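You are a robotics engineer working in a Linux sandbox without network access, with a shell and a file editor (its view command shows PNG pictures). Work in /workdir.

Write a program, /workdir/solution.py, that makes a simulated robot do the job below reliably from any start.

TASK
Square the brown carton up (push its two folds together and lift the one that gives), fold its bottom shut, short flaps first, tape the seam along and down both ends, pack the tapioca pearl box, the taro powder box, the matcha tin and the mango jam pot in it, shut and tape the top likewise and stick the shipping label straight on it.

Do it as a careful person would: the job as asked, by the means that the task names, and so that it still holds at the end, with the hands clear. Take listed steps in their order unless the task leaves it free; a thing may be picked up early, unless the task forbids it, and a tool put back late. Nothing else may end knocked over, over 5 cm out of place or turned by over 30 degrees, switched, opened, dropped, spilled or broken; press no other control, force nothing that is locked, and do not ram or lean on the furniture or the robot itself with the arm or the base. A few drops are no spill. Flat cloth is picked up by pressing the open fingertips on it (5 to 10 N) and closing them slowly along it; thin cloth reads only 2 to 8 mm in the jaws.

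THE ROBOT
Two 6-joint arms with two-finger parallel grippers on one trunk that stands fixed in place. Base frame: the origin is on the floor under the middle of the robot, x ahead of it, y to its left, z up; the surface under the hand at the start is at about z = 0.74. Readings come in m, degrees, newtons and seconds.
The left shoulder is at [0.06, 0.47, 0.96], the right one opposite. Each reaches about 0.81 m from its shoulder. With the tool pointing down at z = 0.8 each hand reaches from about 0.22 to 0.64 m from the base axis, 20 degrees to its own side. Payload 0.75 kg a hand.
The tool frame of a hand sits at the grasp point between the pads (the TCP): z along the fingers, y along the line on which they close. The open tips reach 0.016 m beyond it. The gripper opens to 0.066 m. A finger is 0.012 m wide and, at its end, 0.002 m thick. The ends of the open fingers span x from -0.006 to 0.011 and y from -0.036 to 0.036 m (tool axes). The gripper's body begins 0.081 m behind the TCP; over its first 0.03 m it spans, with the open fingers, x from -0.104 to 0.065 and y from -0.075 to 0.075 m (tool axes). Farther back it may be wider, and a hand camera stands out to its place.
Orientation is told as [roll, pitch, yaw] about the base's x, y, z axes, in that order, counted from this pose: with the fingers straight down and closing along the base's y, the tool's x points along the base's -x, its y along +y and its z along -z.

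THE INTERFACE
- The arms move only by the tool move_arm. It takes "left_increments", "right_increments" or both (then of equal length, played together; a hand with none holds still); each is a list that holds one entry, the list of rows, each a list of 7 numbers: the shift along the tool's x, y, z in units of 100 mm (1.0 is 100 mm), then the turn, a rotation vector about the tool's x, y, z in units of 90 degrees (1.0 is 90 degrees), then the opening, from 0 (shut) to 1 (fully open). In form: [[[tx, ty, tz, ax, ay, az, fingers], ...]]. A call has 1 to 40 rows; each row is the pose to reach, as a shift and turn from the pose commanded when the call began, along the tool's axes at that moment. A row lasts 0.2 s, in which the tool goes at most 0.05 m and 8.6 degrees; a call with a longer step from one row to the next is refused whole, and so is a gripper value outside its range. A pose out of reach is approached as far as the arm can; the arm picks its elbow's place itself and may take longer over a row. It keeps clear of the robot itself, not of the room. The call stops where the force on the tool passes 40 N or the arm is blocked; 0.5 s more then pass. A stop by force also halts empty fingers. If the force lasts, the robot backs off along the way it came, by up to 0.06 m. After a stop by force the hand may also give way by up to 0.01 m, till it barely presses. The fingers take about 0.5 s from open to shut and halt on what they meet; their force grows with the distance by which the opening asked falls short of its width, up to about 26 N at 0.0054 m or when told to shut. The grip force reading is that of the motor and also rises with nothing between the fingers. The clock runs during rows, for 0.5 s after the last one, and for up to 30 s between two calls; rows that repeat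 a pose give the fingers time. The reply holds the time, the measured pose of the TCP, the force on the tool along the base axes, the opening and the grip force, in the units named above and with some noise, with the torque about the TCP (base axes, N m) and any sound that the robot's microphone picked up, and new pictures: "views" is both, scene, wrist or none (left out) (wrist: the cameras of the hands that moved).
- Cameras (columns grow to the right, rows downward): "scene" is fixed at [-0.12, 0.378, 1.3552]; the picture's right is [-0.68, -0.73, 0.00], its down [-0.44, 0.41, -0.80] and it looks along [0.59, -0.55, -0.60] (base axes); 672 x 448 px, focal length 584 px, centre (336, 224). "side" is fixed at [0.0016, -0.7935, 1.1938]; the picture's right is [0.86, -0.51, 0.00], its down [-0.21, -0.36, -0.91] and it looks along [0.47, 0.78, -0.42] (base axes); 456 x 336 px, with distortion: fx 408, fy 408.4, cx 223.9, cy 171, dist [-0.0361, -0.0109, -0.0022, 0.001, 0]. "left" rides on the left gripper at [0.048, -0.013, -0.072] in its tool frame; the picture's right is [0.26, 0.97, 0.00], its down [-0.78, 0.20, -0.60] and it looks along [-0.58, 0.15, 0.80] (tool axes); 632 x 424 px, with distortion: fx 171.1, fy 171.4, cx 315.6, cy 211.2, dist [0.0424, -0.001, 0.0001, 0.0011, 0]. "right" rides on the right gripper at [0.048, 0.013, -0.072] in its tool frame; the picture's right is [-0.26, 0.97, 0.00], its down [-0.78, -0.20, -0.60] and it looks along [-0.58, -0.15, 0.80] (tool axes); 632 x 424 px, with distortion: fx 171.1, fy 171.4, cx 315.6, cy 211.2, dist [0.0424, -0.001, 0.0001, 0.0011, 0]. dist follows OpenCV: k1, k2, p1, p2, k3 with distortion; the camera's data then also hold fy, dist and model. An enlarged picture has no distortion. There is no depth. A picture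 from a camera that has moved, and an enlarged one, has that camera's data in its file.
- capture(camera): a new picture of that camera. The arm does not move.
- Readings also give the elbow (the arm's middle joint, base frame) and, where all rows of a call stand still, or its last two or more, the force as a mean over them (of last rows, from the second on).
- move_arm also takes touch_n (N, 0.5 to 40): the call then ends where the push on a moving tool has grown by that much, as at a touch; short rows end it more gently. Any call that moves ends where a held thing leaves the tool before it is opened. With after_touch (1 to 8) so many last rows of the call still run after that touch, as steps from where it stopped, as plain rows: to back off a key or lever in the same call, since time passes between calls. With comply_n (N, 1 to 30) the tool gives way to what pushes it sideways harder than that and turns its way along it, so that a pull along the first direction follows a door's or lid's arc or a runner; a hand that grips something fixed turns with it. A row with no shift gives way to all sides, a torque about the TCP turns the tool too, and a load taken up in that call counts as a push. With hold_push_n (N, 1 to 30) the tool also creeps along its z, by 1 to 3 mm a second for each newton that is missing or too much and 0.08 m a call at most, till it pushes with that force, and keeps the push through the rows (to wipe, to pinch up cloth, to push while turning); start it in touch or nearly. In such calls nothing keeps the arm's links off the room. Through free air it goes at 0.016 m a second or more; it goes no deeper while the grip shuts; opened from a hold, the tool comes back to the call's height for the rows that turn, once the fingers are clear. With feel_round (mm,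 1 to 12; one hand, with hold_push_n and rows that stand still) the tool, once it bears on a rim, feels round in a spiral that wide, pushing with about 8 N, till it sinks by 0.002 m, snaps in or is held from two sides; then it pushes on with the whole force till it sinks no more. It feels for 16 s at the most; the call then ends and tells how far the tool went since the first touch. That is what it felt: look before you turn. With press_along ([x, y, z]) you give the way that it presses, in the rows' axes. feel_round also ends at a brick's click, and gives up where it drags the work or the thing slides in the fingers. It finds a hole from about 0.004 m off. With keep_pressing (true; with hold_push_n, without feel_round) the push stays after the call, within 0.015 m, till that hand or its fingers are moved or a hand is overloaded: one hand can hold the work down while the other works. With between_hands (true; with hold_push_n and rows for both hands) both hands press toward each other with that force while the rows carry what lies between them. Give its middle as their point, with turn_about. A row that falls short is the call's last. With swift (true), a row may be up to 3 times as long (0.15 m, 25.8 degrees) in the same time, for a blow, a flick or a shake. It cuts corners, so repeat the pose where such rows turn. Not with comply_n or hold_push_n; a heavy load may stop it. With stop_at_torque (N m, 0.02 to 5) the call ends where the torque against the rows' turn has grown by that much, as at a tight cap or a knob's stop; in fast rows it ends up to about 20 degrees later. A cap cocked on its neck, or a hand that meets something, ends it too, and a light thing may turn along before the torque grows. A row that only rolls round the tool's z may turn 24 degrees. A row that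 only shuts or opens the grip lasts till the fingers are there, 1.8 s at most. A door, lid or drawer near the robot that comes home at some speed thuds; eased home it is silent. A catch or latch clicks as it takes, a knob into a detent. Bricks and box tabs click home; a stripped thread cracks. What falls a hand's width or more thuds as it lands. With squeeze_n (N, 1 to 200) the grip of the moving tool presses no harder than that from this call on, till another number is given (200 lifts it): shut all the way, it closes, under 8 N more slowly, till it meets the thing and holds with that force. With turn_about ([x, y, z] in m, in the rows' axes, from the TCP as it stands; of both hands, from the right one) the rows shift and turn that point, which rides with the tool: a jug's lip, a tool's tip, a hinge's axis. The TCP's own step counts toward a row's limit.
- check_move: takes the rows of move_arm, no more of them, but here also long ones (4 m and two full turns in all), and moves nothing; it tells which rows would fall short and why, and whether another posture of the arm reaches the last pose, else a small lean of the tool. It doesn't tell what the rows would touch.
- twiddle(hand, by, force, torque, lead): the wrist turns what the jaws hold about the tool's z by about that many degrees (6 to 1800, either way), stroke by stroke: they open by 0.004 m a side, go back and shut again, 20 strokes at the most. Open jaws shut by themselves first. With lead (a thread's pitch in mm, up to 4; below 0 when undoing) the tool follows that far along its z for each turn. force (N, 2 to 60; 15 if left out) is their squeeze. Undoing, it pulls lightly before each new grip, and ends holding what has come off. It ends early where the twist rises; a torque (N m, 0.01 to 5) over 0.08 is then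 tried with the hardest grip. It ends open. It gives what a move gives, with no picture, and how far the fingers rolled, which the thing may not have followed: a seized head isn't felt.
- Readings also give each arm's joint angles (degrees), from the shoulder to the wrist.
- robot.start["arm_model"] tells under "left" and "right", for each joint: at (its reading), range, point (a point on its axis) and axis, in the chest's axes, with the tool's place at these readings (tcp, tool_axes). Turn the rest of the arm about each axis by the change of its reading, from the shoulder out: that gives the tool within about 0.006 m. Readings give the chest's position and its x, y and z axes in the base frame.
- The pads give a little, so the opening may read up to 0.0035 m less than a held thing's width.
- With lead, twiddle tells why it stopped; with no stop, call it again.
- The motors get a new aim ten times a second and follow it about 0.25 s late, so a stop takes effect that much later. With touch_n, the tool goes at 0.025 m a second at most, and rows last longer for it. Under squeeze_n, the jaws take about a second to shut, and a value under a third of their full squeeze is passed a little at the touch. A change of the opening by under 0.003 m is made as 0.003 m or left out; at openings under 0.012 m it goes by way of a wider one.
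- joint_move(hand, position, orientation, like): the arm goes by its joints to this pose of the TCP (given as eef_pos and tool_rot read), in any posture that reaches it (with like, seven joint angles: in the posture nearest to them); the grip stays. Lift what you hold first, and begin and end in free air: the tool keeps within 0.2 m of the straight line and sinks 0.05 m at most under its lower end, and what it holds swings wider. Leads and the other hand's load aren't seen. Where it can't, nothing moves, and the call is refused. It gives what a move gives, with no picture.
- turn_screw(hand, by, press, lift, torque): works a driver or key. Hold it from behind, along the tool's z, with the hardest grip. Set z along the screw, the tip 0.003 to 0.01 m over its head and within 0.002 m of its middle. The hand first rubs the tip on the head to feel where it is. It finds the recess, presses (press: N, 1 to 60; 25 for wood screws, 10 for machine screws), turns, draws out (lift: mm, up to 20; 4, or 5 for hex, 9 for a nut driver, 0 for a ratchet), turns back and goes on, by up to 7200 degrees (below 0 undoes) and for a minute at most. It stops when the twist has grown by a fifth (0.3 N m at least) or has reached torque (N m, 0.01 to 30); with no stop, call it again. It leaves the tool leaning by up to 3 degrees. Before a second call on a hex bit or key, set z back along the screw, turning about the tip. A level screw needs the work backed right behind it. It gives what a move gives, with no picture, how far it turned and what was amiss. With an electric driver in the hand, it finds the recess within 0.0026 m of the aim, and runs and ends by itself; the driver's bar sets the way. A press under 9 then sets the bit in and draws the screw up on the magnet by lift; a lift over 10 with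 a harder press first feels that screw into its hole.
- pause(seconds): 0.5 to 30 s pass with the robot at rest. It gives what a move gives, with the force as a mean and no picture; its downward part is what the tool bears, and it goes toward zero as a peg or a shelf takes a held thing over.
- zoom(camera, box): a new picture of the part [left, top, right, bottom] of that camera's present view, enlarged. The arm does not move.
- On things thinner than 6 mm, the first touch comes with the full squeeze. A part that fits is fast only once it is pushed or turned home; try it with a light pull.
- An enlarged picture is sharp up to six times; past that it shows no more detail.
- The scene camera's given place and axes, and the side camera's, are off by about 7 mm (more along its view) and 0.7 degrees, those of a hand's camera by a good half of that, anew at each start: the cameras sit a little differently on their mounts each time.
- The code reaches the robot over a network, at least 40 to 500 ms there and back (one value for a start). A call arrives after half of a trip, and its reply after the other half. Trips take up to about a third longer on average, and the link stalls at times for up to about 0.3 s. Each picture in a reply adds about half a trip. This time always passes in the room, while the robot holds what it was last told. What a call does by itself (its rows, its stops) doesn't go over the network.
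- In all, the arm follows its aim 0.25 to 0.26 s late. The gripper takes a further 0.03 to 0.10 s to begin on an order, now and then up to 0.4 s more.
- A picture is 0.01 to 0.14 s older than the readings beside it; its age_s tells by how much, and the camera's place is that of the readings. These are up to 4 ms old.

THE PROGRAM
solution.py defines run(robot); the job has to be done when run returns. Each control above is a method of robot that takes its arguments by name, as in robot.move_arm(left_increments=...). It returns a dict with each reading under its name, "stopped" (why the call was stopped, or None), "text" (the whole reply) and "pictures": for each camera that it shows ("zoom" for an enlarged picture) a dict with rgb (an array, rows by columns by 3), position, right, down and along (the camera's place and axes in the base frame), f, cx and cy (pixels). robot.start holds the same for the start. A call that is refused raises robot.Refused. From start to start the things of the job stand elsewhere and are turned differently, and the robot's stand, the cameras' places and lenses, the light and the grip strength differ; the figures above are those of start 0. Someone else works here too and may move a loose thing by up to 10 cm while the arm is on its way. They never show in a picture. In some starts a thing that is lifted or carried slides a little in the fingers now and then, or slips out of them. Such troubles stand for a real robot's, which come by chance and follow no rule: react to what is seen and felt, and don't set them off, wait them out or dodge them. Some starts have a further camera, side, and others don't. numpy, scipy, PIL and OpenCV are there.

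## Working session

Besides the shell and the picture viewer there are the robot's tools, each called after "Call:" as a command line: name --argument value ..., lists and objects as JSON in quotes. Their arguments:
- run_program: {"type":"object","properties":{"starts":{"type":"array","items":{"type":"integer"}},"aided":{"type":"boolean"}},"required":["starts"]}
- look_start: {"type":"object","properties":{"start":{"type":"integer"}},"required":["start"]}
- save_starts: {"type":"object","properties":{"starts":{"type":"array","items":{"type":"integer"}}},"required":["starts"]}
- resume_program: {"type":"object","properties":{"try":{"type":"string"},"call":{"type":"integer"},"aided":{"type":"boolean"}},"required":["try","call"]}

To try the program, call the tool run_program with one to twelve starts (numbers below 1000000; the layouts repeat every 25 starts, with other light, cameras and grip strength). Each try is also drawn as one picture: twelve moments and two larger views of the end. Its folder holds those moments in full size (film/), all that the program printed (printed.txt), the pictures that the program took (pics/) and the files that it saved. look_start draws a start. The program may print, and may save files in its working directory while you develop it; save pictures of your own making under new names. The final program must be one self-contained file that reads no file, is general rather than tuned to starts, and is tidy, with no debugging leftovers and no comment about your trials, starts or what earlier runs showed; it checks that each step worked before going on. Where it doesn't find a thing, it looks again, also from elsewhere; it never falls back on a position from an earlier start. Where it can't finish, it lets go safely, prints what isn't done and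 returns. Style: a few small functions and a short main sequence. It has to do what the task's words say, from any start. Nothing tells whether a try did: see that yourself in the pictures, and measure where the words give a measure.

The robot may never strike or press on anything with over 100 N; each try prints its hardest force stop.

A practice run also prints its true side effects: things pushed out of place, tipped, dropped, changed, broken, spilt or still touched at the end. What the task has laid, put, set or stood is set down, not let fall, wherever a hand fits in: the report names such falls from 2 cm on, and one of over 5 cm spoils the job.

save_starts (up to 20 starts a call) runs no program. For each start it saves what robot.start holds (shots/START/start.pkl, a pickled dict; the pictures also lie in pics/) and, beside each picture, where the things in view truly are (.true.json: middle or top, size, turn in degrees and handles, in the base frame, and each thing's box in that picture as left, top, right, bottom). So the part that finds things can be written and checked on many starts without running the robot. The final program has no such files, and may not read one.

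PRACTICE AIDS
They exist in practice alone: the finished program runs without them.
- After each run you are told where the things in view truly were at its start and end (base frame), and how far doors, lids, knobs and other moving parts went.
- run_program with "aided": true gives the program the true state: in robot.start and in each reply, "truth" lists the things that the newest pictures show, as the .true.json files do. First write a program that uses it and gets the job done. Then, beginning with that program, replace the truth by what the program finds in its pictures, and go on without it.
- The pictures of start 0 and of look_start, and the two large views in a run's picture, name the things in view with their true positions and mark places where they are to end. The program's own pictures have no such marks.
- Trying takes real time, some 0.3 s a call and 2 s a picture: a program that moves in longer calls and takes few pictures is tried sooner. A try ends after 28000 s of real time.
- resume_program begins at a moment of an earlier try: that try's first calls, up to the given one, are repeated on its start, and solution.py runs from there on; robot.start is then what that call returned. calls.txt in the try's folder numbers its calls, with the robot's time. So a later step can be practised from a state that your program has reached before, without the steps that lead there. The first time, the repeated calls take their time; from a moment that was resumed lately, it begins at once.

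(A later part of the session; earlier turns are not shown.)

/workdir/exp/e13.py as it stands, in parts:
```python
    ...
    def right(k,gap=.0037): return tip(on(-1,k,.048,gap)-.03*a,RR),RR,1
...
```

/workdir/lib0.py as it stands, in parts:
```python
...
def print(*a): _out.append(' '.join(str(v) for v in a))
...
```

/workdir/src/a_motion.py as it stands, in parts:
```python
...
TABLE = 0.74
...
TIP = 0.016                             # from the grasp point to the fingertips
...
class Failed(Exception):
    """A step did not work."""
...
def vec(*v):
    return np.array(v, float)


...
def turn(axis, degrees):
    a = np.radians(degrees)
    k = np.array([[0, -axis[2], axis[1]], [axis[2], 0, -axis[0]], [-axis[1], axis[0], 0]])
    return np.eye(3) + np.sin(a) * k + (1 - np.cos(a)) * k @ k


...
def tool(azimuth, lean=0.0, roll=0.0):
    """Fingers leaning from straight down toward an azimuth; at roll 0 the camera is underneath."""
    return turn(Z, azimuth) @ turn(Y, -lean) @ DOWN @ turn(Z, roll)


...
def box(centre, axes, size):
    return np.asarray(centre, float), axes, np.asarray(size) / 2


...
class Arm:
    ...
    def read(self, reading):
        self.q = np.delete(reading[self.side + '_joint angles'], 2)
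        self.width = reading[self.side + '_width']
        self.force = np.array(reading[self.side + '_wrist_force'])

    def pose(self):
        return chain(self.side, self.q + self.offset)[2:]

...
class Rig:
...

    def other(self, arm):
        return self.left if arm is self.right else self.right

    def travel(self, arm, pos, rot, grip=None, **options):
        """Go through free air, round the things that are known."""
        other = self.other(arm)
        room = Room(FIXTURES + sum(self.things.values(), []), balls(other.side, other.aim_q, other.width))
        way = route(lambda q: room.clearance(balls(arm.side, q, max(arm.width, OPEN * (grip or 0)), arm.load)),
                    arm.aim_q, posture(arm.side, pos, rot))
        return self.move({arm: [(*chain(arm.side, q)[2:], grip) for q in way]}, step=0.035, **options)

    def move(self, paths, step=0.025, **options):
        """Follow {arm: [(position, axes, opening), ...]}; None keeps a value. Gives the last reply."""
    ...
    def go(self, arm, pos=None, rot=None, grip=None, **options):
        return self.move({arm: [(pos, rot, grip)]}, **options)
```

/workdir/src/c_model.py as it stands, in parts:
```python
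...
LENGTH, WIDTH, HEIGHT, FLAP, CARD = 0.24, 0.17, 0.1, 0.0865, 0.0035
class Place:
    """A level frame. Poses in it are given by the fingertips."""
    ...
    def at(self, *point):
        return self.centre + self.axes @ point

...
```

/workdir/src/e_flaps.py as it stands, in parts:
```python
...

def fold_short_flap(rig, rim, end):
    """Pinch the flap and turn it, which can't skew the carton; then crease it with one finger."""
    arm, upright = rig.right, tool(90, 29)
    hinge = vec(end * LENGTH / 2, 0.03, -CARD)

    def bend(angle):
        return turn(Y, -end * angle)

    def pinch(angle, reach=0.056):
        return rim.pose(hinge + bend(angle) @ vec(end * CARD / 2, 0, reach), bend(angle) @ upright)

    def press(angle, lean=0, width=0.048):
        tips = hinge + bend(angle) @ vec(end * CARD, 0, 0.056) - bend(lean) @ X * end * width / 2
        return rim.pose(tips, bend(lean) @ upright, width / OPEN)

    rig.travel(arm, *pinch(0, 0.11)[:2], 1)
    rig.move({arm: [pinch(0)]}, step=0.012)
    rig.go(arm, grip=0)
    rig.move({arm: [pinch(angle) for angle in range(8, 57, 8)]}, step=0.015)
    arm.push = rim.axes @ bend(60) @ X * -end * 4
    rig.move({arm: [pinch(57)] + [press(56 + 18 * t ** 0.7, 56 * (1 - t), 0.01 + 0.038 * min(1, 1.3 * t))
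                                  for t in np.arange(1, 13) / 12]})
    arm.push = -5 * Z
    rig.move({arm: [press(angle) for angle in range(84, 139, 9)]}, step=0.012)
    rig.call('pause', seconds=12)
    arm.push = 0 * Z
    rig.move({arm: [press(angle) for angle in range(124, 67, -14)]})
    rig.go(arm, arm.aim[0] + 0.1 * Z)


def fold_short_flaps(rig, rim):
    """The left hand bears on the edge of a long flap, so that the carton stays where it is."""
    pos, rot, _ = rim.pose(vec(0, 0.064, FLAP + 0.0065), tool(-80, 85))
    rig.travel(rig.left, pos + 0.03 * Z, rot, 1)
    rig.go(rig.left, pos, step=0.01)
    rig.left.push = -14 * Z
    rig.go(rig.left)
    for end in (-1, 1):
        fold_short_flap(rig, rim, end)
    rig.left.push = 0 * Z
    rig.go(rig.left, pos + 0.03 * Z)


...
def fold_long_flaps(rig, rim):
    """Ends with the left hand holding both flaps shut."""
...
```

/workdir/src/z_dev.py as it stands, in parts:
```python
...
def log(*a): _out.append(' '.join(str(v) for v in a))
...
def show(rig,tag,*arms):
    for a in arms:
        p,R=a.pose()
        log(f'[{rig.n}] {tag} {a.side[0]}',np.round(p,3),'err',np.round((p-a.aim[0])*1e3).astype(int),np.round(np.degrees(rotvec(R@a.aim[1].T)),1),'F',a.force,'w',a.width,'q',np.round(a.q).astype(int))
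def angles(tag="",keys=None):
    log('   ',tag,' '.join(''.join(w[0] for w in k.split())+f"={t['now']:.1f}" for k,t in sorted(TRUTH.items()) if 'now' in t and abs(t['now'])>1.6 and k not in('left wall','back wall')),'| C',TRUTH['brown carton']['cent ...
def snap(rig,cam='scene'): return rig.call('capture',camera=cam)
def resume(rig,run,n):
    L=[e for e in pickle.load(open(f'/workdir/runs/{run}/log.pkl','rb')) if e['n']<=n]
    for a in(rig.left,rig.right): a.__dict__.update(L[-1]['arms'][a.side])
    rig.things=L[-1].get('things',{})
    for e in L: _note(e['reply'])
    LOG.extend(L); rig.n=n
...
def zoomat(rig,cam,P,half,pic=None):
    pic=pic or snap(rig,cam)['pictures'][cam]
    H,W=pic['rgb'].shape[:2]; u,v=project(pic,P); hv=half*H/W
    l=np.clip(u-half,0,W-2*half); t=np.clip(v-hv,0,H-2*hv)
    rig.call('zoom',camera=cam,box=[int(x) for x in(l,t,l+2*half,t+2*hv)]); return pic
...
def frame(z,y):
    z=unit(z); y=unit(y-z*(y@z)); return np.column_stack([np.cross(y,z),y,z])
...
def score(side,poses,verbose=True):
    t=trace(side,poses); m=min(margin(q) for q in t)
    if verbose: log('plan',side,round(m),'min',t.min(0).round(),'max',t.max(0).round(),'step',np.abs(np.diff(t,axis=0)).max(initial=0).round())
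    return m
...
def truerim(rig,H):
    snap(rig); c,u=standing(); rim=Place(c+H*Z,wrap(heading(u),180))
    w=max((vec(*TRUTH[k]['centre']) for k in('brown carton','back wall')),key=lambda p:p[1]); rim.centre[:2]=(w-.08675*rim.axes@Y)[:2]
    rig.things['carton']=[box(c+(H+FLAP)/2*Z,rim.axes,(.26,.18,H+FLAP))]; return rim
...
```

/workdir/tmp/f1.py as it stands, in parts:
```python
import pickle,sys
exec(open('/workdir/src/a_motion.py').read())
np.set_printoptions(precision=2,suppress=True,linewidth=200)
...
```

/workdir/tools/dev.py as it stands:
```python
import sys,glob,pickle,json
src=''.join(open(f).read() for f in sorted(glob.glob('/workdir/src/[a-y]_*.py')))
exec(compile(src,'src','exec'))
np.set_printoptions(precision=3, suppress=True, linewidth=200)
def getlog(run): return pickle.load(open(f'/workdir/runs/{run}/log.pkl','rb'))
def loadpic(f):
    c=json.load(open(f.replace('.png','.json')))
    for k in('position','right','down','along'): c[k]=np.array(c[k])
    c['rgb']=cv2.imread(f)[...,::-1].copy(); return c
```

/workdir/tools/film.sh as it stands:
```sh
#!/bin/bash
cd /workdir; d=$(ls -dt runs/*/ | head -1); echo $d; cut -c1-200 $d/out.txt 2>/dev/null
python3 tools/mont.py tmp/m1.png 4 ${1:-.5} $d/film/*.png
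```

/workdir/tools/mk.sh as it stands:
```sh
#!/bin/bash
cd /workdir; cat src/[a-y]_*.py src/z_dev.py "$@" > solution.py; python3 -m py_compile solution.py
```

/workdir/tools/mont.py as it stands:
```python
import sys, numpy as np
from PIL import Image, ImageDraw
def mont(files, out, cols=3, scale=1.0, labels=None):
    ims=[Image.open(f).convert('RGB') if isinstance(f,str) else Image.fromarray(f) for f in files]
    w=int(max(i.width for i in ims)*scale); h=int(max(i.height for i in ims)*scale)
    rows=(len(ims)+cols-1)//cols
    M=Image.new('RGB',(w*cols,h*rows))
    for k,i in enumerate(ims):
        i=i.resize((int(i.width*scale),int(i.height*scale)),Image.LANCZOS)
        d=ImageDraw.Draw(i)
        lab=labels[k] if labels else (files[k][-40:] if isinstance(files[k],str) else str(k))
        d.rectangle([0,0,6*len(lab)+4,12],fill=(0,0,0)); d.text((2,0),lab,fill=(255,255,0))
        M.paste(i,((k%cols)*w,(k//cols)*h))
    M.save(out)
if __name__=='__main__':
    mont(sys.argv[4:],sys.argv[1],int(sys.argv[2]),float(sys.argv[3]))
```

```bash
cd /workdir; ls runs/057_start9; python3 - <<'E'
exec(open('/workdir/tools/dev.py').read())
L=getlog('058_start9')
for e in L:
    if 127<=e['n']<=188 and e['name']=='move_arm':
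        a=e['arms']; W=Place((.35,-.15,TABLE+.19),-35)
        if 'left_increments' in e['args']:
            p,R=a['left']['aim']; print(e['n'],'L',W.axes.T@(p+TIP*R[:,2]-W.centre),W.axes.T@R[:,2],W.axes.T@R[:,1],a['left']['push'],a['left']['grip'])
        t=[l for l in e['reply']['text'].split('\n') if 'heard' in l or 'sound' in l]
        if t: print(e['n'],t)
E
cut -c1-170 runs/058_start9/out.txt
```

```text
calls.txt
film
film.png
log.pkl
out.txt
pics
printed.txt
solution.py
133 ['heard: rip']
135 ['heard: rip']
137 ['heard: rip']
145 ['heard: rip, rip']
147 ['heard: rip, rip']
152 L [-0.055 -0.001  0.   ] [ 0.485 -0.422 -0.766] [0.656 0.755 0.   ] [0. 0. 0.] 1
153 L [-0.055 -0.001  0.03 ] [ 0.485 -0.422 -0.766] [0.656 0.755 0.   ] [0. 0. 0.] 1
153 ['heard: rip']
154 L [-0.051  0.099  0.03 ] [ 0.485 -0.422 -0.766] [0.656 0.755 0.   ] [0. 0. 0.] 1
155 L [0.004 0.062 0.   ] [ 0.354 -0.834 -0.423] [0.921 0.391 0.   ] [0. 0. 0.] 1
156 L [0.004 0.062 0.   ] [ 0.354 -0.834 -0.423] [0.921 0.391 0.   ] [ -0.  -0. -18.] 1
158 ['heard: rip, rip, rip, rip']
166 ['heard: rip']
168 ['heard: rip']
186 ['heard: snap']
[158] TEXT heard: rip, rip, rip, rip
   top roller [-108.   -5.   12.] slip [-3.  6.  0.] -1 -1 F [ 0.6 -4.2 -2.1] w 0.0218 Na -1.5 q2 81 beta 46 yaw -38.0
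   top roller [-132.   -7.    5.] slip [-1.  7.  1.] -1 0 F [ 1.3 -5.9 -4.4] w 0.0218 Na -2.2 q2 74 beta 37 yaw -39.0
   over roller [-142.   -5.   10.] slip [-1.  8.  0.] 0 0 F [ 1.5 -6.7 -6.2] w 0.0218 Na -2.3 q2 68 beta 29 yaw -38.0
   level roller [-136.   -7.  -11.] slip [-1.  7. -0.] -1 -1 F [-3.6  7.4 -3.6] w 0.0218 Na 4.9 q2 73 beta 29 yaw -37.0
[166] TEXT heard: rip
   in roller [-137.   -4.  -25.] slip [ 1. 12.  0.] 0 -6 F [-5.5  9.7 -5.7] w 0.023 Na 7.4 q2 75 beta 34 yaw -37.0
[168] TEXT heard: rip
   down roller [-136.   -2.  -47.] slip [ 1. 12.  1.] 1 -6 F [-4.5  2.9 -2.5] w 0.023 Na 5.2 q2 76 beta 34 yaw -37.0
   down roller [-136.   -3.  -69.] slip [ 0. 11. -0.] 0 -6 F [-4.   3.7 -2. ] w 0.023 Na 4.8 q2 78 beta 34 yaw -38.0
   ease roller [-151.    2.  -71.] slip [-0. 12.  1.] 1 -7 F [-1.7  6.6 -4.6] w 0.0228 Na 2.7 q2 79 beta 42 yaw -37.0
   tilt48 roller [-158.    0.  -67.] slip [-1. 11.  1.] 1 -6 F [-0.6  7.  -4.9] w 0.0228 Na 2.0 q2 85 beta 54 yaw -37.0
   tilt58 roller [-169.   -1.  -64.] slip [-1. 11.  0.] 0 -6 F [-1.3  6.4 -4.3] w 0.0228 Na 2.8 q2 89 beta 64 yaw -37.0
   tilt68 roller [-178.    1.  -61.] slip [-3. 10.  2.] 1 -6 F [ 0.2  6.2 -3.2] w 0.0226 Na 1.5 q2 93 beta 74 yaw -37.0
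   pull roller [-184.   -5.  -81.] slip [-2.  7. -0.] 0 -4 F [-2.8  2.6  2.7] w 0.0224 Na 3.3 q2 96 beta 73 yaw -40.0
   off roller [-205.   -7.  -73.] slip [-2. 10. -1.] -1 -4 F [ 1.3 -5.2 -4.7] w 0.0223 Na -2.0 q2 77 beta 54 yaw -39.0
[186] TEXT heard: snap
     bbf=90.0 fbf=90.3 lbf=90.0 rbf=90.0 rw=89.8 | C [0.401, -0.085, 0.876] 143.0 90
```

```bash
cd /workdir && ls runs/058_start9/pics | tr '\n' ' '; echo; ls runs/055_start9/pics | tr '\n' ' '; ls tmp | tr '\n' ' '; sed -n 150,190p runs/058_start9/calls.txt | tr '\n' ';'
```

```text
193_scene.json 193_scene.png 195_right.json 195_right.png 197_right.json 197_right.png 199_right.json 199_right.png 201_right.json 201_right.png 203_right.json 203_right.png 206_right.json 206_right.png 208_right.json 208_right.png 209_side.json 209_side.png 210_zoom.json 210_zoom.png 212_right.json 212_right.png 214_right.json 214_right.png 216_right.json 216_right.png 218_right.json 218_right.png 220_right.json 220_right.png 222_right.json 222_right.png 225_side.json 225_side.png 226_zoom.json 226_zoom.png 
079_scene.json 079_scene.png 085_scene.json 085_scene.png 116_scene.json 116_scene.png 145_scene.json 145_scene.png 147_right.json 147_right.png 149_right.json 149_right.png 152_right.json 152_right.png 155_right.json 155_right.png 156_right.json 156_right.png 006_start3.png 006_start9.png calib.pkl d1.py d2.py f1.py g1.py g2.py lay.py layouts.pkl m1.png m2.png s1.py s2.py v1.py 150 347.4 s zoom;151 347.9 s capture;152 349.4 s move_arm;153 351.1 s move_arm;154 352.8 s move_arm;155 357.2 s move_arm;156 358.5 s move_arm;157 358.9 s capture;158 366.4 s move_arm;159 366.8 s capture;160 369.2 s move_arm;161 369.6 s capture;162 371.7 s move_arm;163 372.1 s capture;164 374.2 s move_arm;165 374.6 s capture;166 375.9 s move_arm;167 376.3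 s capture;168 378.0 s move_arm;169 378.3 s capture;170 380.1 s move_arm;171 380.4 s capture;172 381.0 s capture;173 381.6 s zoom;174 383.5 s move_arm;175 383.9 s capture;176 386.5 s move_arm;177 386.9 s capture;178 389.2 s move_arm;179 389.5 s capture;180 391.8 s move_arm;181 392.2 s capture;182 393.9 s move_arm;183 394.2 s capture;184 397.7 s move_arm;185 398.1 s capture;186 400.7 s move_arm;187 401.1 s capture;188 401.6 s zoom;
```

```bash
cd /workdir && python3 tools/mont.py tmp/m1.png 2 1 runs/055_start9/pics/147_right.png runs/055_start9/pics/152_right.png runs/058_start9/pics/222_right.png runs/058_start9/pics/210_zoom.png
```

```text
(no output)
```

View /workdir/tmp/m1.png

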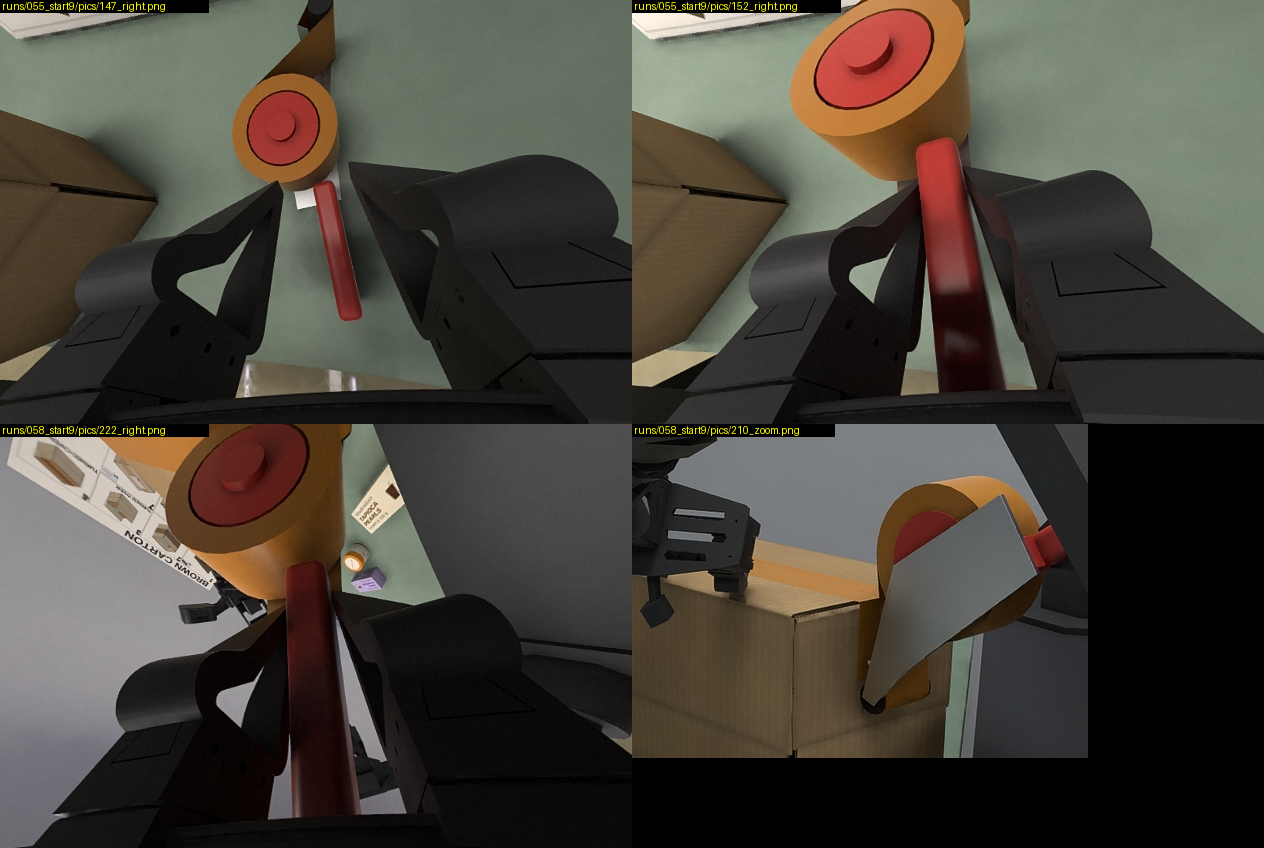

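```bash
cd /workdir && cat > src/g_tape.py <<'E'


# ---------------------------------------------------------------- the tape gun

ROLLER = vec(0.233, -0.032, 0)          # from the middle of the handle: x along it, z along the roll's axis
GUN = [(0.122, 0.026, 0, 0.06), (0.185, -0.015, 0, 0.035), (0.222, -0.025, 0, 0.033),
       (-0.045, 0, 0, 0.022), (0, 0, 0, 0.022)]
GUN_HEIGHT = 0.029
GUN_GRASP = vec(0.046, 0, 0.001), tool(0, 42, 180)
END = LENGTH / 2 + CARD + 0.012         # the roller's middle when it touches an end wall


def gun_boxes(place):
    return [box(place.at(0, 0, 0), place.axes, (0.125, 0.02, 0.032)),
            *(box(place.at(0.122, 0.026, 0), place.axes @ turn(Z, a), (0.098, 0.042, 0.058)) for a in range(0, 180, 45)),
            box(place.at(0.2, -0.018, 0), place.axes, (0.095, 0.06, 0.058))]


def carry_gun(arm, grasp):
    """grasp: the hand's pose in the gun's frame."""
    def in_hand(point):
        return grasp[1].T @ (point - grasp[0])

    arm.load = [(*in_hand(ball[:3]), ball[3]) for ball in GUN]
    arm.weight, arm.point = (3.0, in_hand(vec(0.11, 0.01, 0))), in_hand(ROLLER)


def take_gun(rig, place):
    arm, pos, rot = rig.right, place.at(*GUN_GRASP[0]), place.axes @ GUN_GRASP[1]
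    rig.travel(arm, pos + 0.09 * Z, rot, 0.8)
    rig.go(arm, pos, step=0.012)
    rig.go(arm, grip=0)
    if abs(arm.width - 0.02) > 0.005:
        raise Failed('the tape gun is not in the fingers')
    del rig.things['gun']
    carry_gun(arm, GUN_GRASP)
    rig.go(arm, pos + 0.09 * Z, step=0.012)


def put_gun_back(rig, place, grasp):
    arm, pos, rot = rig.right, place.at(*grasp[0]), place.axes @ grasp[1]
    rig.travel(arm, pos + 0.11 * Z, rot)
    rig.go(arm, pos + 0.03 * Z, step=0.012)
    arm.load, arm.weight, arm.point = [], (0, 0 * Z), TIP * Z
    rig.go(arm, pos, step=0.008)
    rig.go(arm, grip=0.8)
    rig.go(arm, pos + 0.1 * Z)
    rig.things['gun'] = gun_boxes(place)


def gun_pose(top, grasp, along, height, slope):
    """The roller is at this point of the seam; at slope 90 the handle stands straight over it."""
    axes = top.axes @ turn(Y, slope) @ turn(X, 90)
    return top.at(along, 0, height) + axes @ (grasp[0] - ROLLER), axes @ grasp[1], None


def hold_aside(rig, top):
    """The left hand leaves the seam and bears on the carton next to it."""
    left, rot = rig.left, tool(-30, 65)
    left.push = 0 * Z
    rig.move({left: [(left.aim[0] + 0.03 * Z, None, None), (left.aim[0] + top.axes @ vec(0, 0.1, 0.03), None, None)]})
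    rig.move({left: [top.pose(vec(0, 0.064, 0.02), turn(Z, -35) @ rot), top.pose(vec(0, 0.064, 0), turn(Z, -35) @ rot)]},
             step=0.015)
    left.push = -18 * Z
    rig.go(left)


def tape_seam(rig, top, grasp):
    """From the far wall over the top and down the near wall. Tape that unrolls is heard."""
    arm = rig.right

    def roll(points, push, step=0.008):
        arm.push = top.axes @ push
        reply = rig.move({arm: [gun_pose(top, grasp, *point) for point in points]}, step=step)
        return rig.heard(reply, 'rip')

    rig.travel(arm, *gun_pose(top, grasp, END + 0.025, 0.05, 100))
    roll([(END + 0.025, -0.04, 120), (END + 0.012, -0.055, 135)], 0 * X, 0.025)
    for force in range(3, 10):
        if roll([(END - 0.002, -0.06 + force / 1000, 135)], -force * X, 0.004):
            break
    else:
        raise Failed('the tape does not stick')
    counts = [roll([(END - 0.002, -0.002, 135)], Z - (force + 1) * X)]
    roll([(END - 0.001, 0.01, 130), (END - 0.008, 0.018, 125), (END - 0.018, 0.017, 120)], Z - 2 * X)
    roll([(END - 0.02, 0.012, 120)], -2 * X - 6 * Z)
    counts.append(roll([(0.07, 0.012, 100), (0.01, 0.012, 85)], -1.5 * X - 6 * Z))
    hold_aside(rig, top)
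    counts.append(roll([(-0.06, 0.012, 65), (-0.105, 0.012, 45), (-0.125, 0.012, 35)], -0.5 * X - 5 * Z))
    roll([(-0.142, 0.008, 30)], -Z)
    roll([(-0.142, -0.006, 30), (-0.13, -0.006, 30)], 0 * X)
    counts.append(roll([(0.008 - END, -0.007, 30)], 5 * X) + roll([(0.008 - END, -0.046, 30)], 5 * X - Z))
    roll([(-END - 0.025, -0.045, 40)], 0 * X)
    roll([(-END - 0.04, 0.05, 45), (-END - 0.04, 0.13, 45)], 0 * X, 0.015)
    return counts
E
python3 - <<'E'
p='/workdir/src/a_motion.py'; s=open(p).read()
s=s.replace('''    def other(self, arm):''','''    @staticmethod
    def heard(reply, sound):
        return sum(line.count(sound) for line in reply['text'].splitlines() if line.startswith('heard'))

    def other(self, arm):''',1); open(p,'w').write(s)
p='/workdir/src/e_flaps.py'; s=open(p).read()
s=s.replace("def fold_short_flap(rig, rim, end):","def fold_short_flap(rig, rim, end, depth):").replace("[press(angle) for angle in range(84, 139, 9)]","[press(angle) for angle in np.linspace(84, depth, 7)]")
s=s.replace("range(124, 67, -14)","np.linspace(depth - 14, 62, 5)")
s=s.replace("def fold_short_flaps(rig, rim):","def fold_short_flaps(rig, rim, depth):").replace("fold_short_flap(rig, rim, end)\n","fold_short_flap(rig, rim, end, depth)\n")
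open(p,'w').write(s)
E
cat >> src/z_dev.py <<'E'
def trueplace(name): t=TRUTH[name]; return Place((*t['centre'][:2],TABLE),t['yaw'])
def truegun(rig):
    snap(rig,'right'); t=TRUTH['red tape gun']; return Place(t['handles'][0],t['yaw'])
def truegrasp(rig):
    snap(rig,'right'); t=TRUTH['red tape gun']; p,Rm=rig.right.pose(); G=Rm@GUN_GRASP[1].T
    h=vec(*t['handles'][0]); d=G.T@(vec(*t['centre'])-h); k=np.degrees(np.arctan2(-d[2],d[0])); j=np.degrees(np.arctan2(d[1],d[0]))-10.6
    G=G@turn(Y,k)@turn(Z,j); log('grasp sag %.1f twist %.1f'%(k,j),G.T@(p-h)); return G.T@(p-h),G.T@Rm
E
cat > exp/e31.py <<'E'
def main(rig):
    resume(rig,'065_start9',340); L,R=rig.left,rig.right; H=.1035
    rig.move({a:[(a.aim[0]+.13*Z,None,None)] for a in(L,R)})
    rim=truerim(rig,H); fold_short_flaps(rig,rim,128); snap(rig); angles('short')
    rim=truerim(rig,H); fold_long_flaps(rig,rim); snap(rig); angles('long'); show(rig,'',L)
    top=truerim(rig,H+CARD); rig.things['carton']=[box(top.at(0,0,-.054),top.axes,(.247,.177,.107))]
    home=Place((.326,-.55,.769),10); take_gun(rig,home); g=truegrasp(rig); carry_gun(R,g)
    log(tape_seam(rig,top,g)); zoomat(rig,'side',top.at(-.1,0,0),80); zoomat(rig,'scene',top.at(0,0,0),130); angles('taped')
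    L.push=0*Z; rig.go(L,L.aim[0]+.06*Z); g=truegrasp(rig); put_gun_back(rig,home,g); t=truegun(rig); log(t.centre,t.yaw); snap(rig); angles('end')
E
tools/mk.sh exp/e31.py
```

```text
(no output)
```

Call:
resume_program --try "065_start9" --call 340 --aided true

```text
start 9: the program ran to its end; ended at 1065 s after 86 calls; force stops 1, the hardest at 46 N; side effects: parcel gun is still touched; picture: runs/066_start9/film.png
truly, at the start (base frame, m): brown carton middle [0.39, -0.105, 0.742], turned -90.0 degrees; tapioca pearl box middle [0.25, 0.088, 0.76], turned -162.0 degrees; brown carton inside top [0.345, -0.105, 0.828], turned -90.0 degrees; taro powder box middle [0.399, 0.269, 0.758], turned 6.0 degrees; matcha tin middle [0.445, 0.09, 0.76], turned -90.0 degrees; mango jam pot middle [0.379, 0.181, 0.76], turned -120.0 degrees; shipping label middle [0.555, 0.14, 0.815], turned -90.0 degrees; brown carton left bottom flap middle [0.3, -0.07, 0.749], turned to 0.0 degrees (shut 90.0, open 0.0); brown carton front bottom flap middle [0.296, -0.105, 0.742], turned to 0.0 degrees (shut 90.0, open 0.0); brown carton left wall middle [0.39, -0.07, 0.749], turned to 2.0 degrees (shut 90.0, open 0.0); label feeder middle [0.581, 0.14, 0.777], turned -90.0 degrees; brown carton back bottom flap middle [0.296, -0.275, 0.752], turned to 0.0 degrees (shut 90.0, open 0.0); brown carton left top flap middle [0.48, -0.07, 0.749], turned to 0.0 degrees (shut 90.0, open 0.0); brown carton back wall middle [0.39, -0.275, 0.752], turned to 178.0 degrees (shut 90.0, open 0.0); brown carton front top flap middle [0.484, -0.105, 0.742], turned to 0.0 degrees (shut 90.0, open 0.0); brown carton right bottom flap middle [0.3, -0.31, 0.745], turned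 to -0.0 degrees (shut 90.0, open 0.0)
truly, at the end (base frame, m): brown carton middle [0.418, -0.1, 0.792], turned -35.0 degrees; tapioca pearl box middle [0.442, -0.163, 0.767], turned 142.0 degrees; taro powder box middle [0.347, -0.108, 0.765], turned -35.0 degrees; matcha tin middle [0.393, -0.231, 0.768], turned -75.0 degrees; mango jam pot middle [0.302, -0.167, 0.768], turned 106.0 degrees; shipping label middle [0.555, 0.14, 0.815], turned -90.0 degrees; red tape gun middle [0.416, -0.523, 0.774], turned 15.0 degrees; brown carton front top flap middle [0.393, -0.135, 0.843], turned to 90.3 degrees (shut 90.0, open 0.0); brown carton left top flap middle [0.303, -0.126, 0.839], turned to 90.0 degrees (shut 90.0, open 0.0); brown carton right top flap middle [0.433, -0.216, 0.839], turned to 90.0 degrees (shut 90.0, open 0.0); brown carton back top flap middle [0.343, -0.207, 0.843], turned to 90.1 degrees (shut 90.0, open 0.0); brown carton left wall middle [0.268, -0.102, 0.792], turned to 89.9 degrees (shut 90.0, open 0.0); brown carton right wall middle [0.468, -0.241, 0.792], turned to 89.9 degrees (shut 90.0, open 0.0); brown carton left bottom flap middle [0.303, -0.126, 0.745], turned to 89.7 degrees (shut 90.0, open 0.0); brown carton back wall middle [0.318, -0.243, 0.792], turned to 90.1 degrees (shut 90.0, open 0.0); brown carton back bottom flap middle [0.343, -0.207, 0.742], turned to 90.0 degrees (shut 90.0, open 0.0)
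truly, parts that move: brown carton left bottom flap turns from 90 (shut) to 0 (open) degrees: 0 at the start, 0 to 89.9 on the way, 89.7 at the end; brown carton front bottom flap turns from 90 (shut) to 0 (open) degrees: 0 at the start, 0 to 90.1 on the way, 90 at the end; brown carton left wall turns from 90 (shut) to 0 (open) degrees: 2 at the start, 2 to 89.9 on the way, 89.9 at the end; brown carton back bottom flap turns from 90 (shut) to 0 (open) degrees: 0 at the start, 0 to 90 on the way, 90 at the end; brown carton left top flap turns from 90 (shut) to 0 (open) degrees: 0 at the start, -0.1 to 125.4 on the way, 90 at the end; brown carton back wall turns from 90 (shut) to 0 (open) degrees: 178 at the start, 90 to 178 on the way, 90.1 at the end; brown carton front top flap turns from 90 (shut) to 0 (open) degrees: 0 at the start, 0 to 90.3 on the way, 90.3 at the end; brown carton right bottom flap turns from 90 (shut) to 0 (open) degrees: -0 at the start, -0 to 89.9 on the way, 89.7 at the end
```

```bash
cd /workdir && tools/film.sh .5 | tail -30 | cut -c1-180
```

```text
[406] TEXT heard: rip, rip, rip, rip
[410] TEXT heard: rip, rip, rip, rip, rip
[413] TEXT heard: rip
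[414] TEXT heard: rip, snap, rip
[416] TEXT heard: snap
[1, 4, 5, 3]
    taped bbf=90.0 btf=90.2 fbf=90.0 ftf=90.3 lbf=89.7 ltf=90.0 rbf=89.7 rtf=90.0 rw=89.9 | C [0.418, -0.1, 0.792] -35.0 90
grasp sag 13.5 twist -6.5 [ 0.0442 -0.0055 -0.004 ]
[426] STOP stopped in row 4 (right hand): the force on the tool passed its limit at 46 N (the readings are from after the stop); the commanded pose is now the me
Traceback (most recent call last):
  File "solution.py", line 780, in run
    try: main(rig)
         ~~~~^^^^^
  File "solution.py", line 862, in main
    L.push=0*Z; rig.go(L,L.aim[0]+.06*Z); g=truegrasp(rig); put_gun_back(rig,home,g); t=truegun(rig); log(t.centre,t.yaw); snap(rig); angles('end')
                                                            ~~~~~~~~~~~~^^^^^^^^^^^^
  File "solution.py", line 692, in put_gun_back
    rig.go(arm, pos, step=0.008)
    ~~~~~~^^^^^^^^^^^^^^^^^^^^^^
  File "solution.py", line 291, in go
    return self.move({arm: [(pos, rot, grip)]}, **options)
           ~~~~~~~~~^^^^^^^^^^^^^^^^^^^^^^^^^^^^^^^^^^^^^^
  File "solution.py", line 836, in _devmove
    return must(r) if STRICT[0] and 'touch_n' not in k else r
           ~~~~^^^
  File "solution.py", line 818, in must
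    if r['stopped'] or 'short by' in r['text']: raise Failed('stop')
                                                ^^^^^^^^^^^^^^^^^^^^
<run_path>.Failed: stop
```

```bash
cd /workdir && head -12 runs/066_start9/out.txt | cut -c1-220; python3 tools/mont.py tmp/m1.png 2 1 runs/066_start9/pics/*zoom.png runs/066_start9/film/0[89]*.png; ls runs/066_start9/film
```

```text
    short bbf=90.0 fbf=90.0 lbf=89.7 ltf=75.7 rbf=89.7 rtf=75.7 rw=89.7 | C [0.427, -0.103, 0.792] -35.0 90
    long bbf=90.0 btf=90.3 fbf=90.0 ftf=90.1 lbf=89.7 ltf=90.0 rbf=89.7 rtf=90.0 rw=89.9 | C [0.418, -0.1, 0.792] -35.0 90
[392]  l [ 0.328 -0.118  0.859] err [12  5  0] [ 0.4 -0.4  0.6] F [ 1.1  3.7 19. ] w 0.066 q [ 63  42  72  18  26 -25]
grasp sag 12.0 twist -0.0 [ 0.0429  0.0021 -0.0032]
[402] TEXT heard: rip
[403] TEXT heard: snap, rip
[405] TEXT heard: rip
[406] TEXT heard: rip, rip, rip, rip
[410] TEXT heard: rip, rip, rip, rip, rip
[413] TEXT heard: rip
[414] TEXT heard: rip, snap, rip
[416] TEXT heard: snap
00_520s.png
01_581s.png
02_613s.png
03_682s.png
04_759s.png
05_827s.png
06_830s.png
07_910s.png
08_961s.png
09_968s.png
10_1020s.png
11_1065s.png
```

View /workdir/tmp/m1.png

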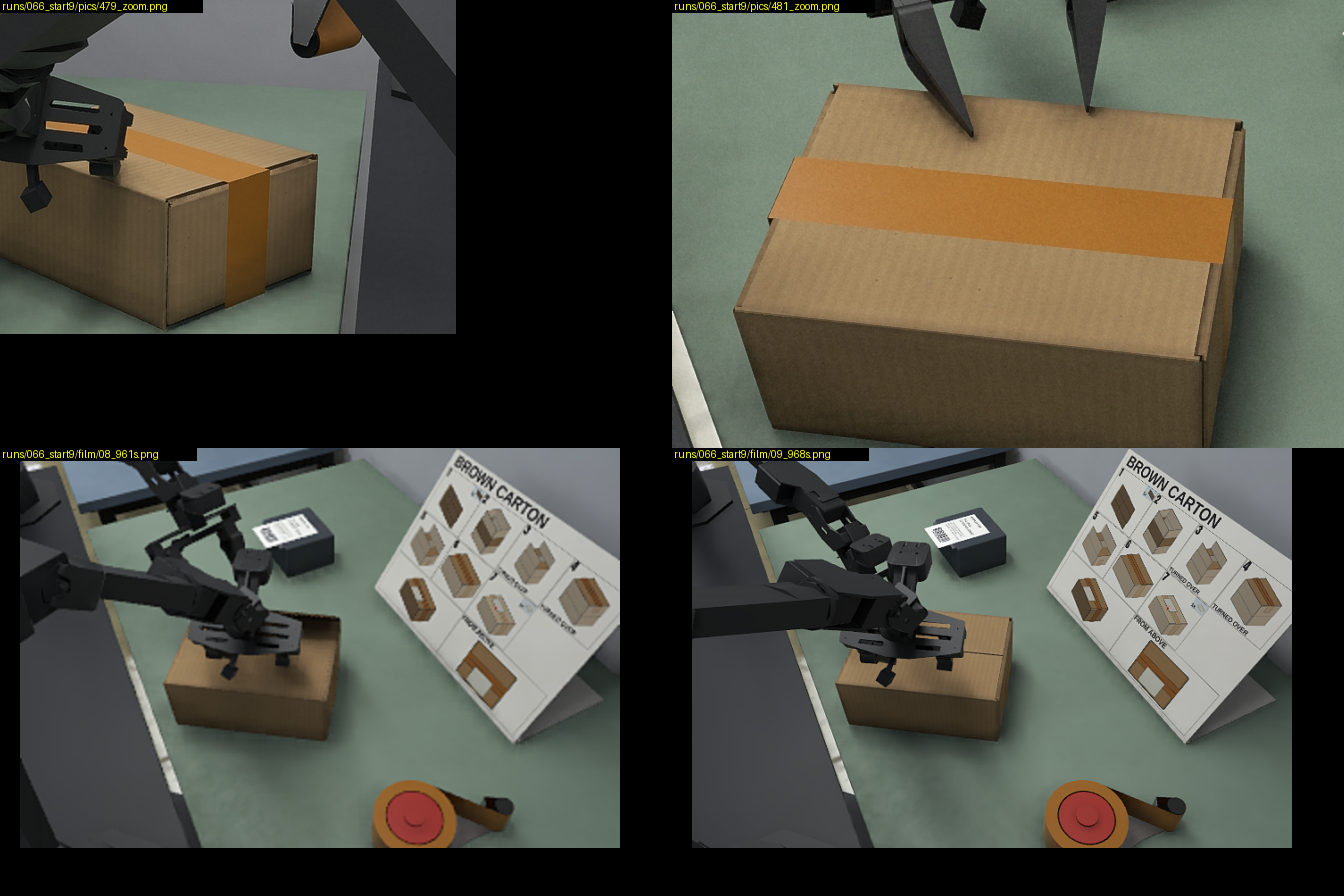

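```bash
cd /workdir; sed -n 396,404p runs/066_start9/calls.txt; cat >> src/z_dev.py <<'E'
def rollerat(rig,top,tag):
    snap(rig,'right'); t=TRUTH['red tape gun']; p,Rm=rig.right.pose(); G=Rm@(turn(Y,-12)@GUN_GRASP[1]).T
    h=vec(*t['handles'][0]); d=G.T@(vec(*t['centre'])-h); k=np.degrees(np.arctan2(-d[2],d[0])); j=np.degrees(np.arctan2(d[1],d[0]))-10.6
    G=G@turn(Y,k)@turn(Z,j); r=h+G@ROLLER; u=top.axes.T@G[:,0]
    log('  ',tag,'roller',np.round(top.axes.T@(r-top.centre)*1e3),'sag %.0f twist %.0f beta %.0f'%(k,j,np.degrees(np.arctan2(-u[2],u[0]))),'w',np.round(top.axes.T@G[:,2],2),'F',np.round(top.axes.T@rig.right.force,1))
E
cat > exp/e32.py <<'E'
def main(rig):
    resume(rig,'066_start9',399); L,R=rig.left,rig.right; H=.1035; arm=R
    top=truerim(rig,H+CARD); rig.things['carton']=[box(top.at(0,0,-.054),top.axes,(.247,.177,.107))]
    grasp=truegrasp(rig); carry_gun(R,grasp)
    def roll(points,push,step=.008):
        arm.push=top.axes@push; r=rig.move({arm:[gun_pose(top,grasp,*p) for p in points]},step=step); rollerat(rig,top,points[-1]); return rig.heard(r,'rip')
    rig.travel(arm, *gun_pose(top, grasp, END + 0.025, 0.05, 100))
    roll([(END + 0.025, -0.04, 120), (END + 0.012, -0.055, 135)], 0 * X, 0.025)
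    for force in range(3, 10):
        if roll([(END - 0.002, -0.06 + force / 1000, 135)], -force * X, 0.004): break
    for z in(-.045,-.035,-.025,-.015,-.002): roll([(END - 0.002, z, 135)], Z - (force + 1) * X)
    roll([(END - 0.001, 0.01, 130), (END - 0.008, 0.018, 125), (END - 0.018, 0.017, 120)], Z - 2 * X)
    roll([(END - 0.02, 0.012, 120)], -2 * X - 6 * Z)
    roll([(0.07, 0.012, 100), (0.01, 0.012, 85)], -1.5 * X - 6 * Z)
    hold_aside(rig, top)
    roll([(-0.06, 0.012, 65), (-0.105, 0.012, 45), (-0.125, 0.012, 35)], -0.5 * X - 5 * Z)
    roll([(-0.142, 0.008, 30)], -Z)
    roll([(-0.142, -0.006, 30), (-0.13, -0.006, 30)], 0 * X)
    roll([(0.008 - END, -0.007, 30)], 5 * X)
    for z in(-.016,-.026,-.036,-.046): roll([(0.008 - END, z, 30)], 5 * X - Z)
    roll([(-END - 0.025, -0.045, 40)], 0 * X)
    for z in(-.02,0,.02,.04,.06,.09): roll([(-END - 0.04, z, 45)], 0 * X, 0.015)
E
tools/mk.sh exp/e32.py
```

```text
396 983.5 s move_arm
397 984.9 s move_arm
398 987.7 s move_arm
399 988.1 s capture
400 996.5 s move_arm
401 999.2 s move_arm
402 1001.0 s move_arm
403 1003.3 s move_arm
404 1006.6 s move_arm
```

Call:
resume_program --try "066_start9" --call 399 --aided true

```text
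start 9: the program ran to its end; ended at 1070 s after 56 calls; force stops 0; side effects: parcel front top is still touched; parcel gun is still touched; picture: runs/067_start9/film.png
truly, at the start (base frame, m): brown carton middle [0.39, -0.105, 0.742], turned -90.0 degrees; tapioca pearl box middle [0.25, 0.088, 0.76], turned -162.0 degrees; brown carton inside top [0.345, -0.105, 0.828], turned -90.0 degrees; taro powder box middle [0.399, 0.269, 0.758], turned 6.0 degrees; matcha tin middle [0.445, 0.09, 0.76], turned -90.0 degrees; mango jam pot middle [0.379, 0.181, 0.76], turned -120.0 degrees; shipping label middle [0.555, 0.14, 0.815], turned -90.0 degrees; brown carton left bottom flap middle [0.3, -0.07, 0.749], turned to 0.0 degrees (shut 90.0, open 0.0); brown carton front bottom flap middle [0.296, -0.105, 0.742], turned to 0.0 degrees (shut 90.0, open 0.0); brown carton left wall middle [0.39, -0.07, 0.749], turned to 2.0 degrees (shut 90.0, open 0.0); label feeder middle [0.581, 0.14, 0.777], turned -90.0 degrees; brown carton back bottom flap middle [0.296, -0.275, 0.752], turned to 0.0 degrees (shut 90.0, open 0.0); brown carton left top flap middle [0.48, -0.07, 0.749], turned to 0.0 degrees (shut 90.0, open 0.0); brown carton back wall middle [0.39, -0.275, 0.752], turned to 178.0 degrees (shut 90.0, open 0.0); brown carton front top flap middle [0.484, -0.105, 0.742], turned to 0.0 degrees (shut 90.0, open 0.0); brown carton right bottom flap middle [0.3, -0.31, 0.745], turned to -0.0 degrees (shut 90.0, open 0.0)
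truly, at the end (base frame, m): brown carton middle [0.418, -0.1, 0.792], turned -35.0 degrees; shipping label middle [0.555, 0.14, 0.815], turned -90.0 degrees; brown carton front top flap middle [0.393, -0.135, 0.843], turned to 90.3 degrees (shut 90.0, open 0.0); red tape gun middle [0.173, -0.034, 1.067], turned -35.0 degrees; brown carton left top flap middle [0.304, -0.126, 0.839], turned to 90.0 degrees (shut 90.0, open 0.0); brown carton right top flap middle [0.433, -0.216, 0.839], turned to 90.0 degrees (shut 90.0, open 0.0); brown carton back top flap middle [0.343, -0.207, 0.843], turned to 90.1 degrees (shut 90.0, open 0.0); brown carton front bottom flap middle [0.393, -0.136, 0.742], turned to 90.0 degrees (shut 90.0, open 0.0); brown carton left wall middle [0.268, -0.102, 0.792], turned to 89.9 degrees (shut 90.0, open 0.0); brown carton right wall middle [0.468, -0.241, 0.792], turned to 89.9 degrees (shut 90.0, open 0.0); brown carton back wall middle [0.318, -0.243, 0.792], turned to 90.1 degrees (shut 90.0, open 0.0); label feeder middle [0.581, 0.14, 0.777], turned -90.0 degrees; leaflet middle [0.769, -0.24, 0.873], turned -90.0 degrees
truly, parts that move: brown carton left bottom flap turns from 90 (shut) to 0 (open) degrees: 0 at the start, 0 to 0 on the way, 0 at the end; brown carton front bottom flap turns from 90 (shut) to 0 (open) degrees: 0 at the start, 0 to 90 on the way, 90 at the end; brown carton left wall turns from 90 (shut) to 0 (open) degrees: 2 at the start, 2 to 89.9 on the way, 89.9 at the end; brown carton back bottom flap turns from 90 (shut) to 0 (open) degrees: 0 at the start, 0 to 90 on the way, 90 at the end; brown carton left top flap turns from 90 (shut) to 0 (open) degrees: 0 at the start, -0.1 to 125.4 on the way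, 90 at the end; brown carton back wall turns from 90 (shut) to 0 (open) degrees: 178 at the start, 90 to 178 on the way, 90.1 at the end; brown carton front top flap turns from 90 (shut) to 0 (open) degrees: 0 at the start, 0 to 90.3 on the way, 90.3 at the end; brown carton right bottom flap turns from 90 (shut) to 0 (open) degrees: -0 at the start, -0 to 89.7 on the way, 89.7 at the end
```

```bash
cd /workdir && cut -c1-170 runs/067*/out.txt | sed 's/np.float64//g'
```

```text
grasp sag 12.6 twist -0.0 [ 0.0432  0.0021 -0.0037]
   (0.14750000000000002, -0.055, 135) roller [152.   0. -55.] sag 1 twist 0 beta 134 w [-0.01 -1.   -0.  ] F [-8.6 -4.6 -3.2]
[405] TEXT heard: rip
   (0.1335, -0.056999999999999995, 135) roller [137.  -0. -64.] sag 1 twist 2 beta 133 w [-0.01 -1.   -0.  ] F [14.1  6.6 -5.8]
   (0.1335, -0.045, 135) roller [137.  -4. -52.] sag 0 twist 3 beta 133 w [ 0.01 -1.    0.02] F [ 5.5  1.2 -8. ]
[409] TEXT heard: snap, rip
   (0.1335, -0.035, 135) roller [138.  -4. -44.] sag 1 twist 3 beta 133 w [ 0.   -1.    0.01] F [ 7.4  2.  -7.8]
[411] TEXT heard: rip
   (0.1335, -0.025, 135) roller [138.  -4. -34.] sag 1 twist 3 beta 133 w [ 0.   -1.    0.01] F [ 5.5  1.  -7. ]
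   (0.1335, -0.015, 135) roller [138.  -3. -25.] sag 1 twist 4 beta 132 w [ 0.   -1.    0.01] F [ 5.1  2.1 -7.7]
[415] TEXT heard: rip
   (0.1335, -0.002, 135) roller [138.  -4. -11.] sag 1 twist 3 beta 133 w [ 0.   -1.    0.01] F [ 5.1  0.6 -7. ]
   (0.11750000000000001, 0.017, 120) roller [114.  -1.  13.] sag 1 twist 3 beta 119 w [-0.   -1.    0.02] F [ 7.2  4.5 -3.6]
[419] TEXT heard: rip
   (0.1155, 0.012, 120) roller [111.  -1.  11.] sag 1 twist -0 beta 120 w [ 0.01 -1.    0.01] F [6.7 5.1 1.1]
[421] TEXT heard: rip, rip, rip, rip
   (0.01, 0.012, 85) roller [ 2. -1. 12.] sag 1 twist -1 beta 87 w [-0.01 -1.    0.  ] F [2.5 4.6 0.1]
[426] TEXT heard: rip, rip, rip, rip, rip
   (-0.125, 0.012, 35) roller [-134.   -4.    2.] sag 0 twist -0 beta 38 w [-0.03 -1.   -0.01] F [ 2.8 -3.3 -4.5]
   (-0.142, 0.008, 30) roller [-142.   -2.    6.] sag 0 twist -1 beta 32 w [-0.02 -1.    0.  ] F [ 4.3 -3.8 -3.1]
   (-0.13, -0.006, 30) roller [-138.   -2.  -10.] sag 0 twist -2 beta 32 w [ 0. -1.  0.] F [-7.6  3.6 -5.2]
[432] TEXT heard: rip
   (-0.1275, -0.007, 30) roller [-136.    2.  -20.] sag 1 twist -6 beta 36 w [-0. -1. -0.] F [-10.2   4.   -6.4]
[434] TEXT heard: rip
   (-0.1275, -0.016, 30) roller [-137.    1.  -30.] sag 1 twist -7 beta 37 w [-0. -1. -0.] F [-6.8  0.8 -1.8]
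   (-0.1275, -0.026, 30) roller [-138.   -1.  -40.] sag 1 twist -7 beta 37 w [-0.01 -1.    0.  ] F [-6.2 -0.1 -1.5]
[438] TEXT heard: rip
   (-0.1275, -0.036, 30) roller [-138.   -2.  -49.] sag 1 twist -7 beta 37 w [-0.01 -1.    0.01] F [-5.5  0.8 -1.4]
[440] TEXT heard: snap, rip
   (-0.1275, -0.046, 30) roller [-138.   -2.  -59.] sag 1 twist -7 beta 37 w [-0.01 -1.    0.01] F [-5.8  0.4 -2.1]
   (-0.1605, -0.045, 40) roller [-174.    1.  -57.] sag 1 twist -7 beta 47 w [ 0. -1.  0.] F [-1.4  1.2 -6.9]
   (-0.17550000000000002, -0.02, 45) roller [-191.    2.  -30.] sag 1 twist -6 beta 51 w [ 0. -1. -0.] F [-1.2  0.5 -6.4]
   (-0.17550000000000002, 0, 45) roller [-189.    2.   -8.] sag 2 twist -6 beta 51 w [ 0.01 -1.   -0.01] F [-0.8  0.5 -6.2]
   (-0.17550000000000002, 0.02, 45) roller [-190.   -2.   10.] sag 1 twist -7 beta 51 w [-0.01 -1.    0.01] F [-1.1  0.4 -6.1]
[450] TEXT heard: snap
   (-0.17550000000000002, 0.04, 45) roller [-189.   -0.   29.] sag 1 twist -6 beta 51 w [ 0. -1. -0.] F [-0.4  1.8 -6.7]
   (-0.17550000000000002, 0.06, 45) roller [-189.   -2.   50.] sag 1 twist -6 beta 51 w [-0.   -1.    0.01] F [-1.1  0.7 -7.1]
   (-0.17550000000000002, 0.09, 45) roller [-190.    0.   80.] sag 1 twist -6 beta 51 w [ 0. -1.  0.] F [-0.3  1.1 -6.9]
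```

```bash
cd /workdir
python3 - <<'E'
p='/workdir/src/g_tape.py'; s=open(p).read()
s=s.replace("""def put_gun_back(rig, place, grasp):
    arm, pos, rot = rig.right, place.at(*grasp[0]), place.axes @ grasp[1]""","""def put_gun_back(rig, place):
    arm, pos, rot = rig.right, place.at(*GUN_GRASP[0]), place.axes @ GUN_GRASP[1]""")
s=s.replace("(END + 0.025, -0.04, 120), (END + 0.012, -0.055, 135)","(END + 0.025, -0.03, 120), (END + 0.012, -0.044, 135)").replace("-0.06 + force / 1000","-0.046 + force / 1000")
s=s.replace("(0.008 - END, -0.046, 30)","(0.008 - END, -0.037, 30)").replace("(-END - 0.025, -0.045, 40)","(-END - 0.025, -0.037, 40)")
open(p,'w').write(s)
E
cat > exp/e33.py <<'E'
def main(rig):
    resume(rig,'066_start9',399); L,R=rig.left,rig.right; H=.1035; arm=R
    top=truerim(rig,H+CARD); rig.things['carton']=[box(top.at(0,0,-.054),top.axes,(.247,.177,.107))]
    g=truegrasp(rig); carry_gun(R,g); log(tape_seam(rig,top,g))
    L.push=0*Z; rig.go(L,L.aim[0]+.06*Z); put_gun_back(rig,Place((.326,-.55,.769),10)); t=truegun(rig); log(t.centre,t.yaw); snap(rig); angles('end')
    t=TRUTH['shipping label']; lab=Place(t['centre'],t['yaw']+90); log('call',rig.n)
    rot=tool(0,68,90); score('left',[lab.pose(vec(-.09,0,.01),rot)])
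    rig.travel(L,*lab.pose(vec(-.1,0,.015),rot,.5)); zoomat(rig,'left',lab.at(-.03,0,0),70); zoomat(rig,'scene',lab.at(-.03,0,0),60)
    rig.move({L:[lab.pose(vec(-.043,0,0),rot)]},step=.008); zoomat(rig,'scene',lab.at(-.03,0,0),60)
    rig.go(L,grip=0); show(rig,'pinch',L); zoomat(rig,'scene',lab.at(-.03,0,0),60)
    for d in((-.06,0,.005),(-.1,0,.02),(-.16,0,.05)):
        rig.move({L:[lab.pose(vec(*d),rot)]},step=.008); show(rig,'pull',L); zoomat(rig,'scene',lab.at(d[0],0,0),60); log(TRUTH['shipping label'])
    snap(rig,'left')
E
tools/mk.sh exp/e33.py
```

```text
(no output)
```

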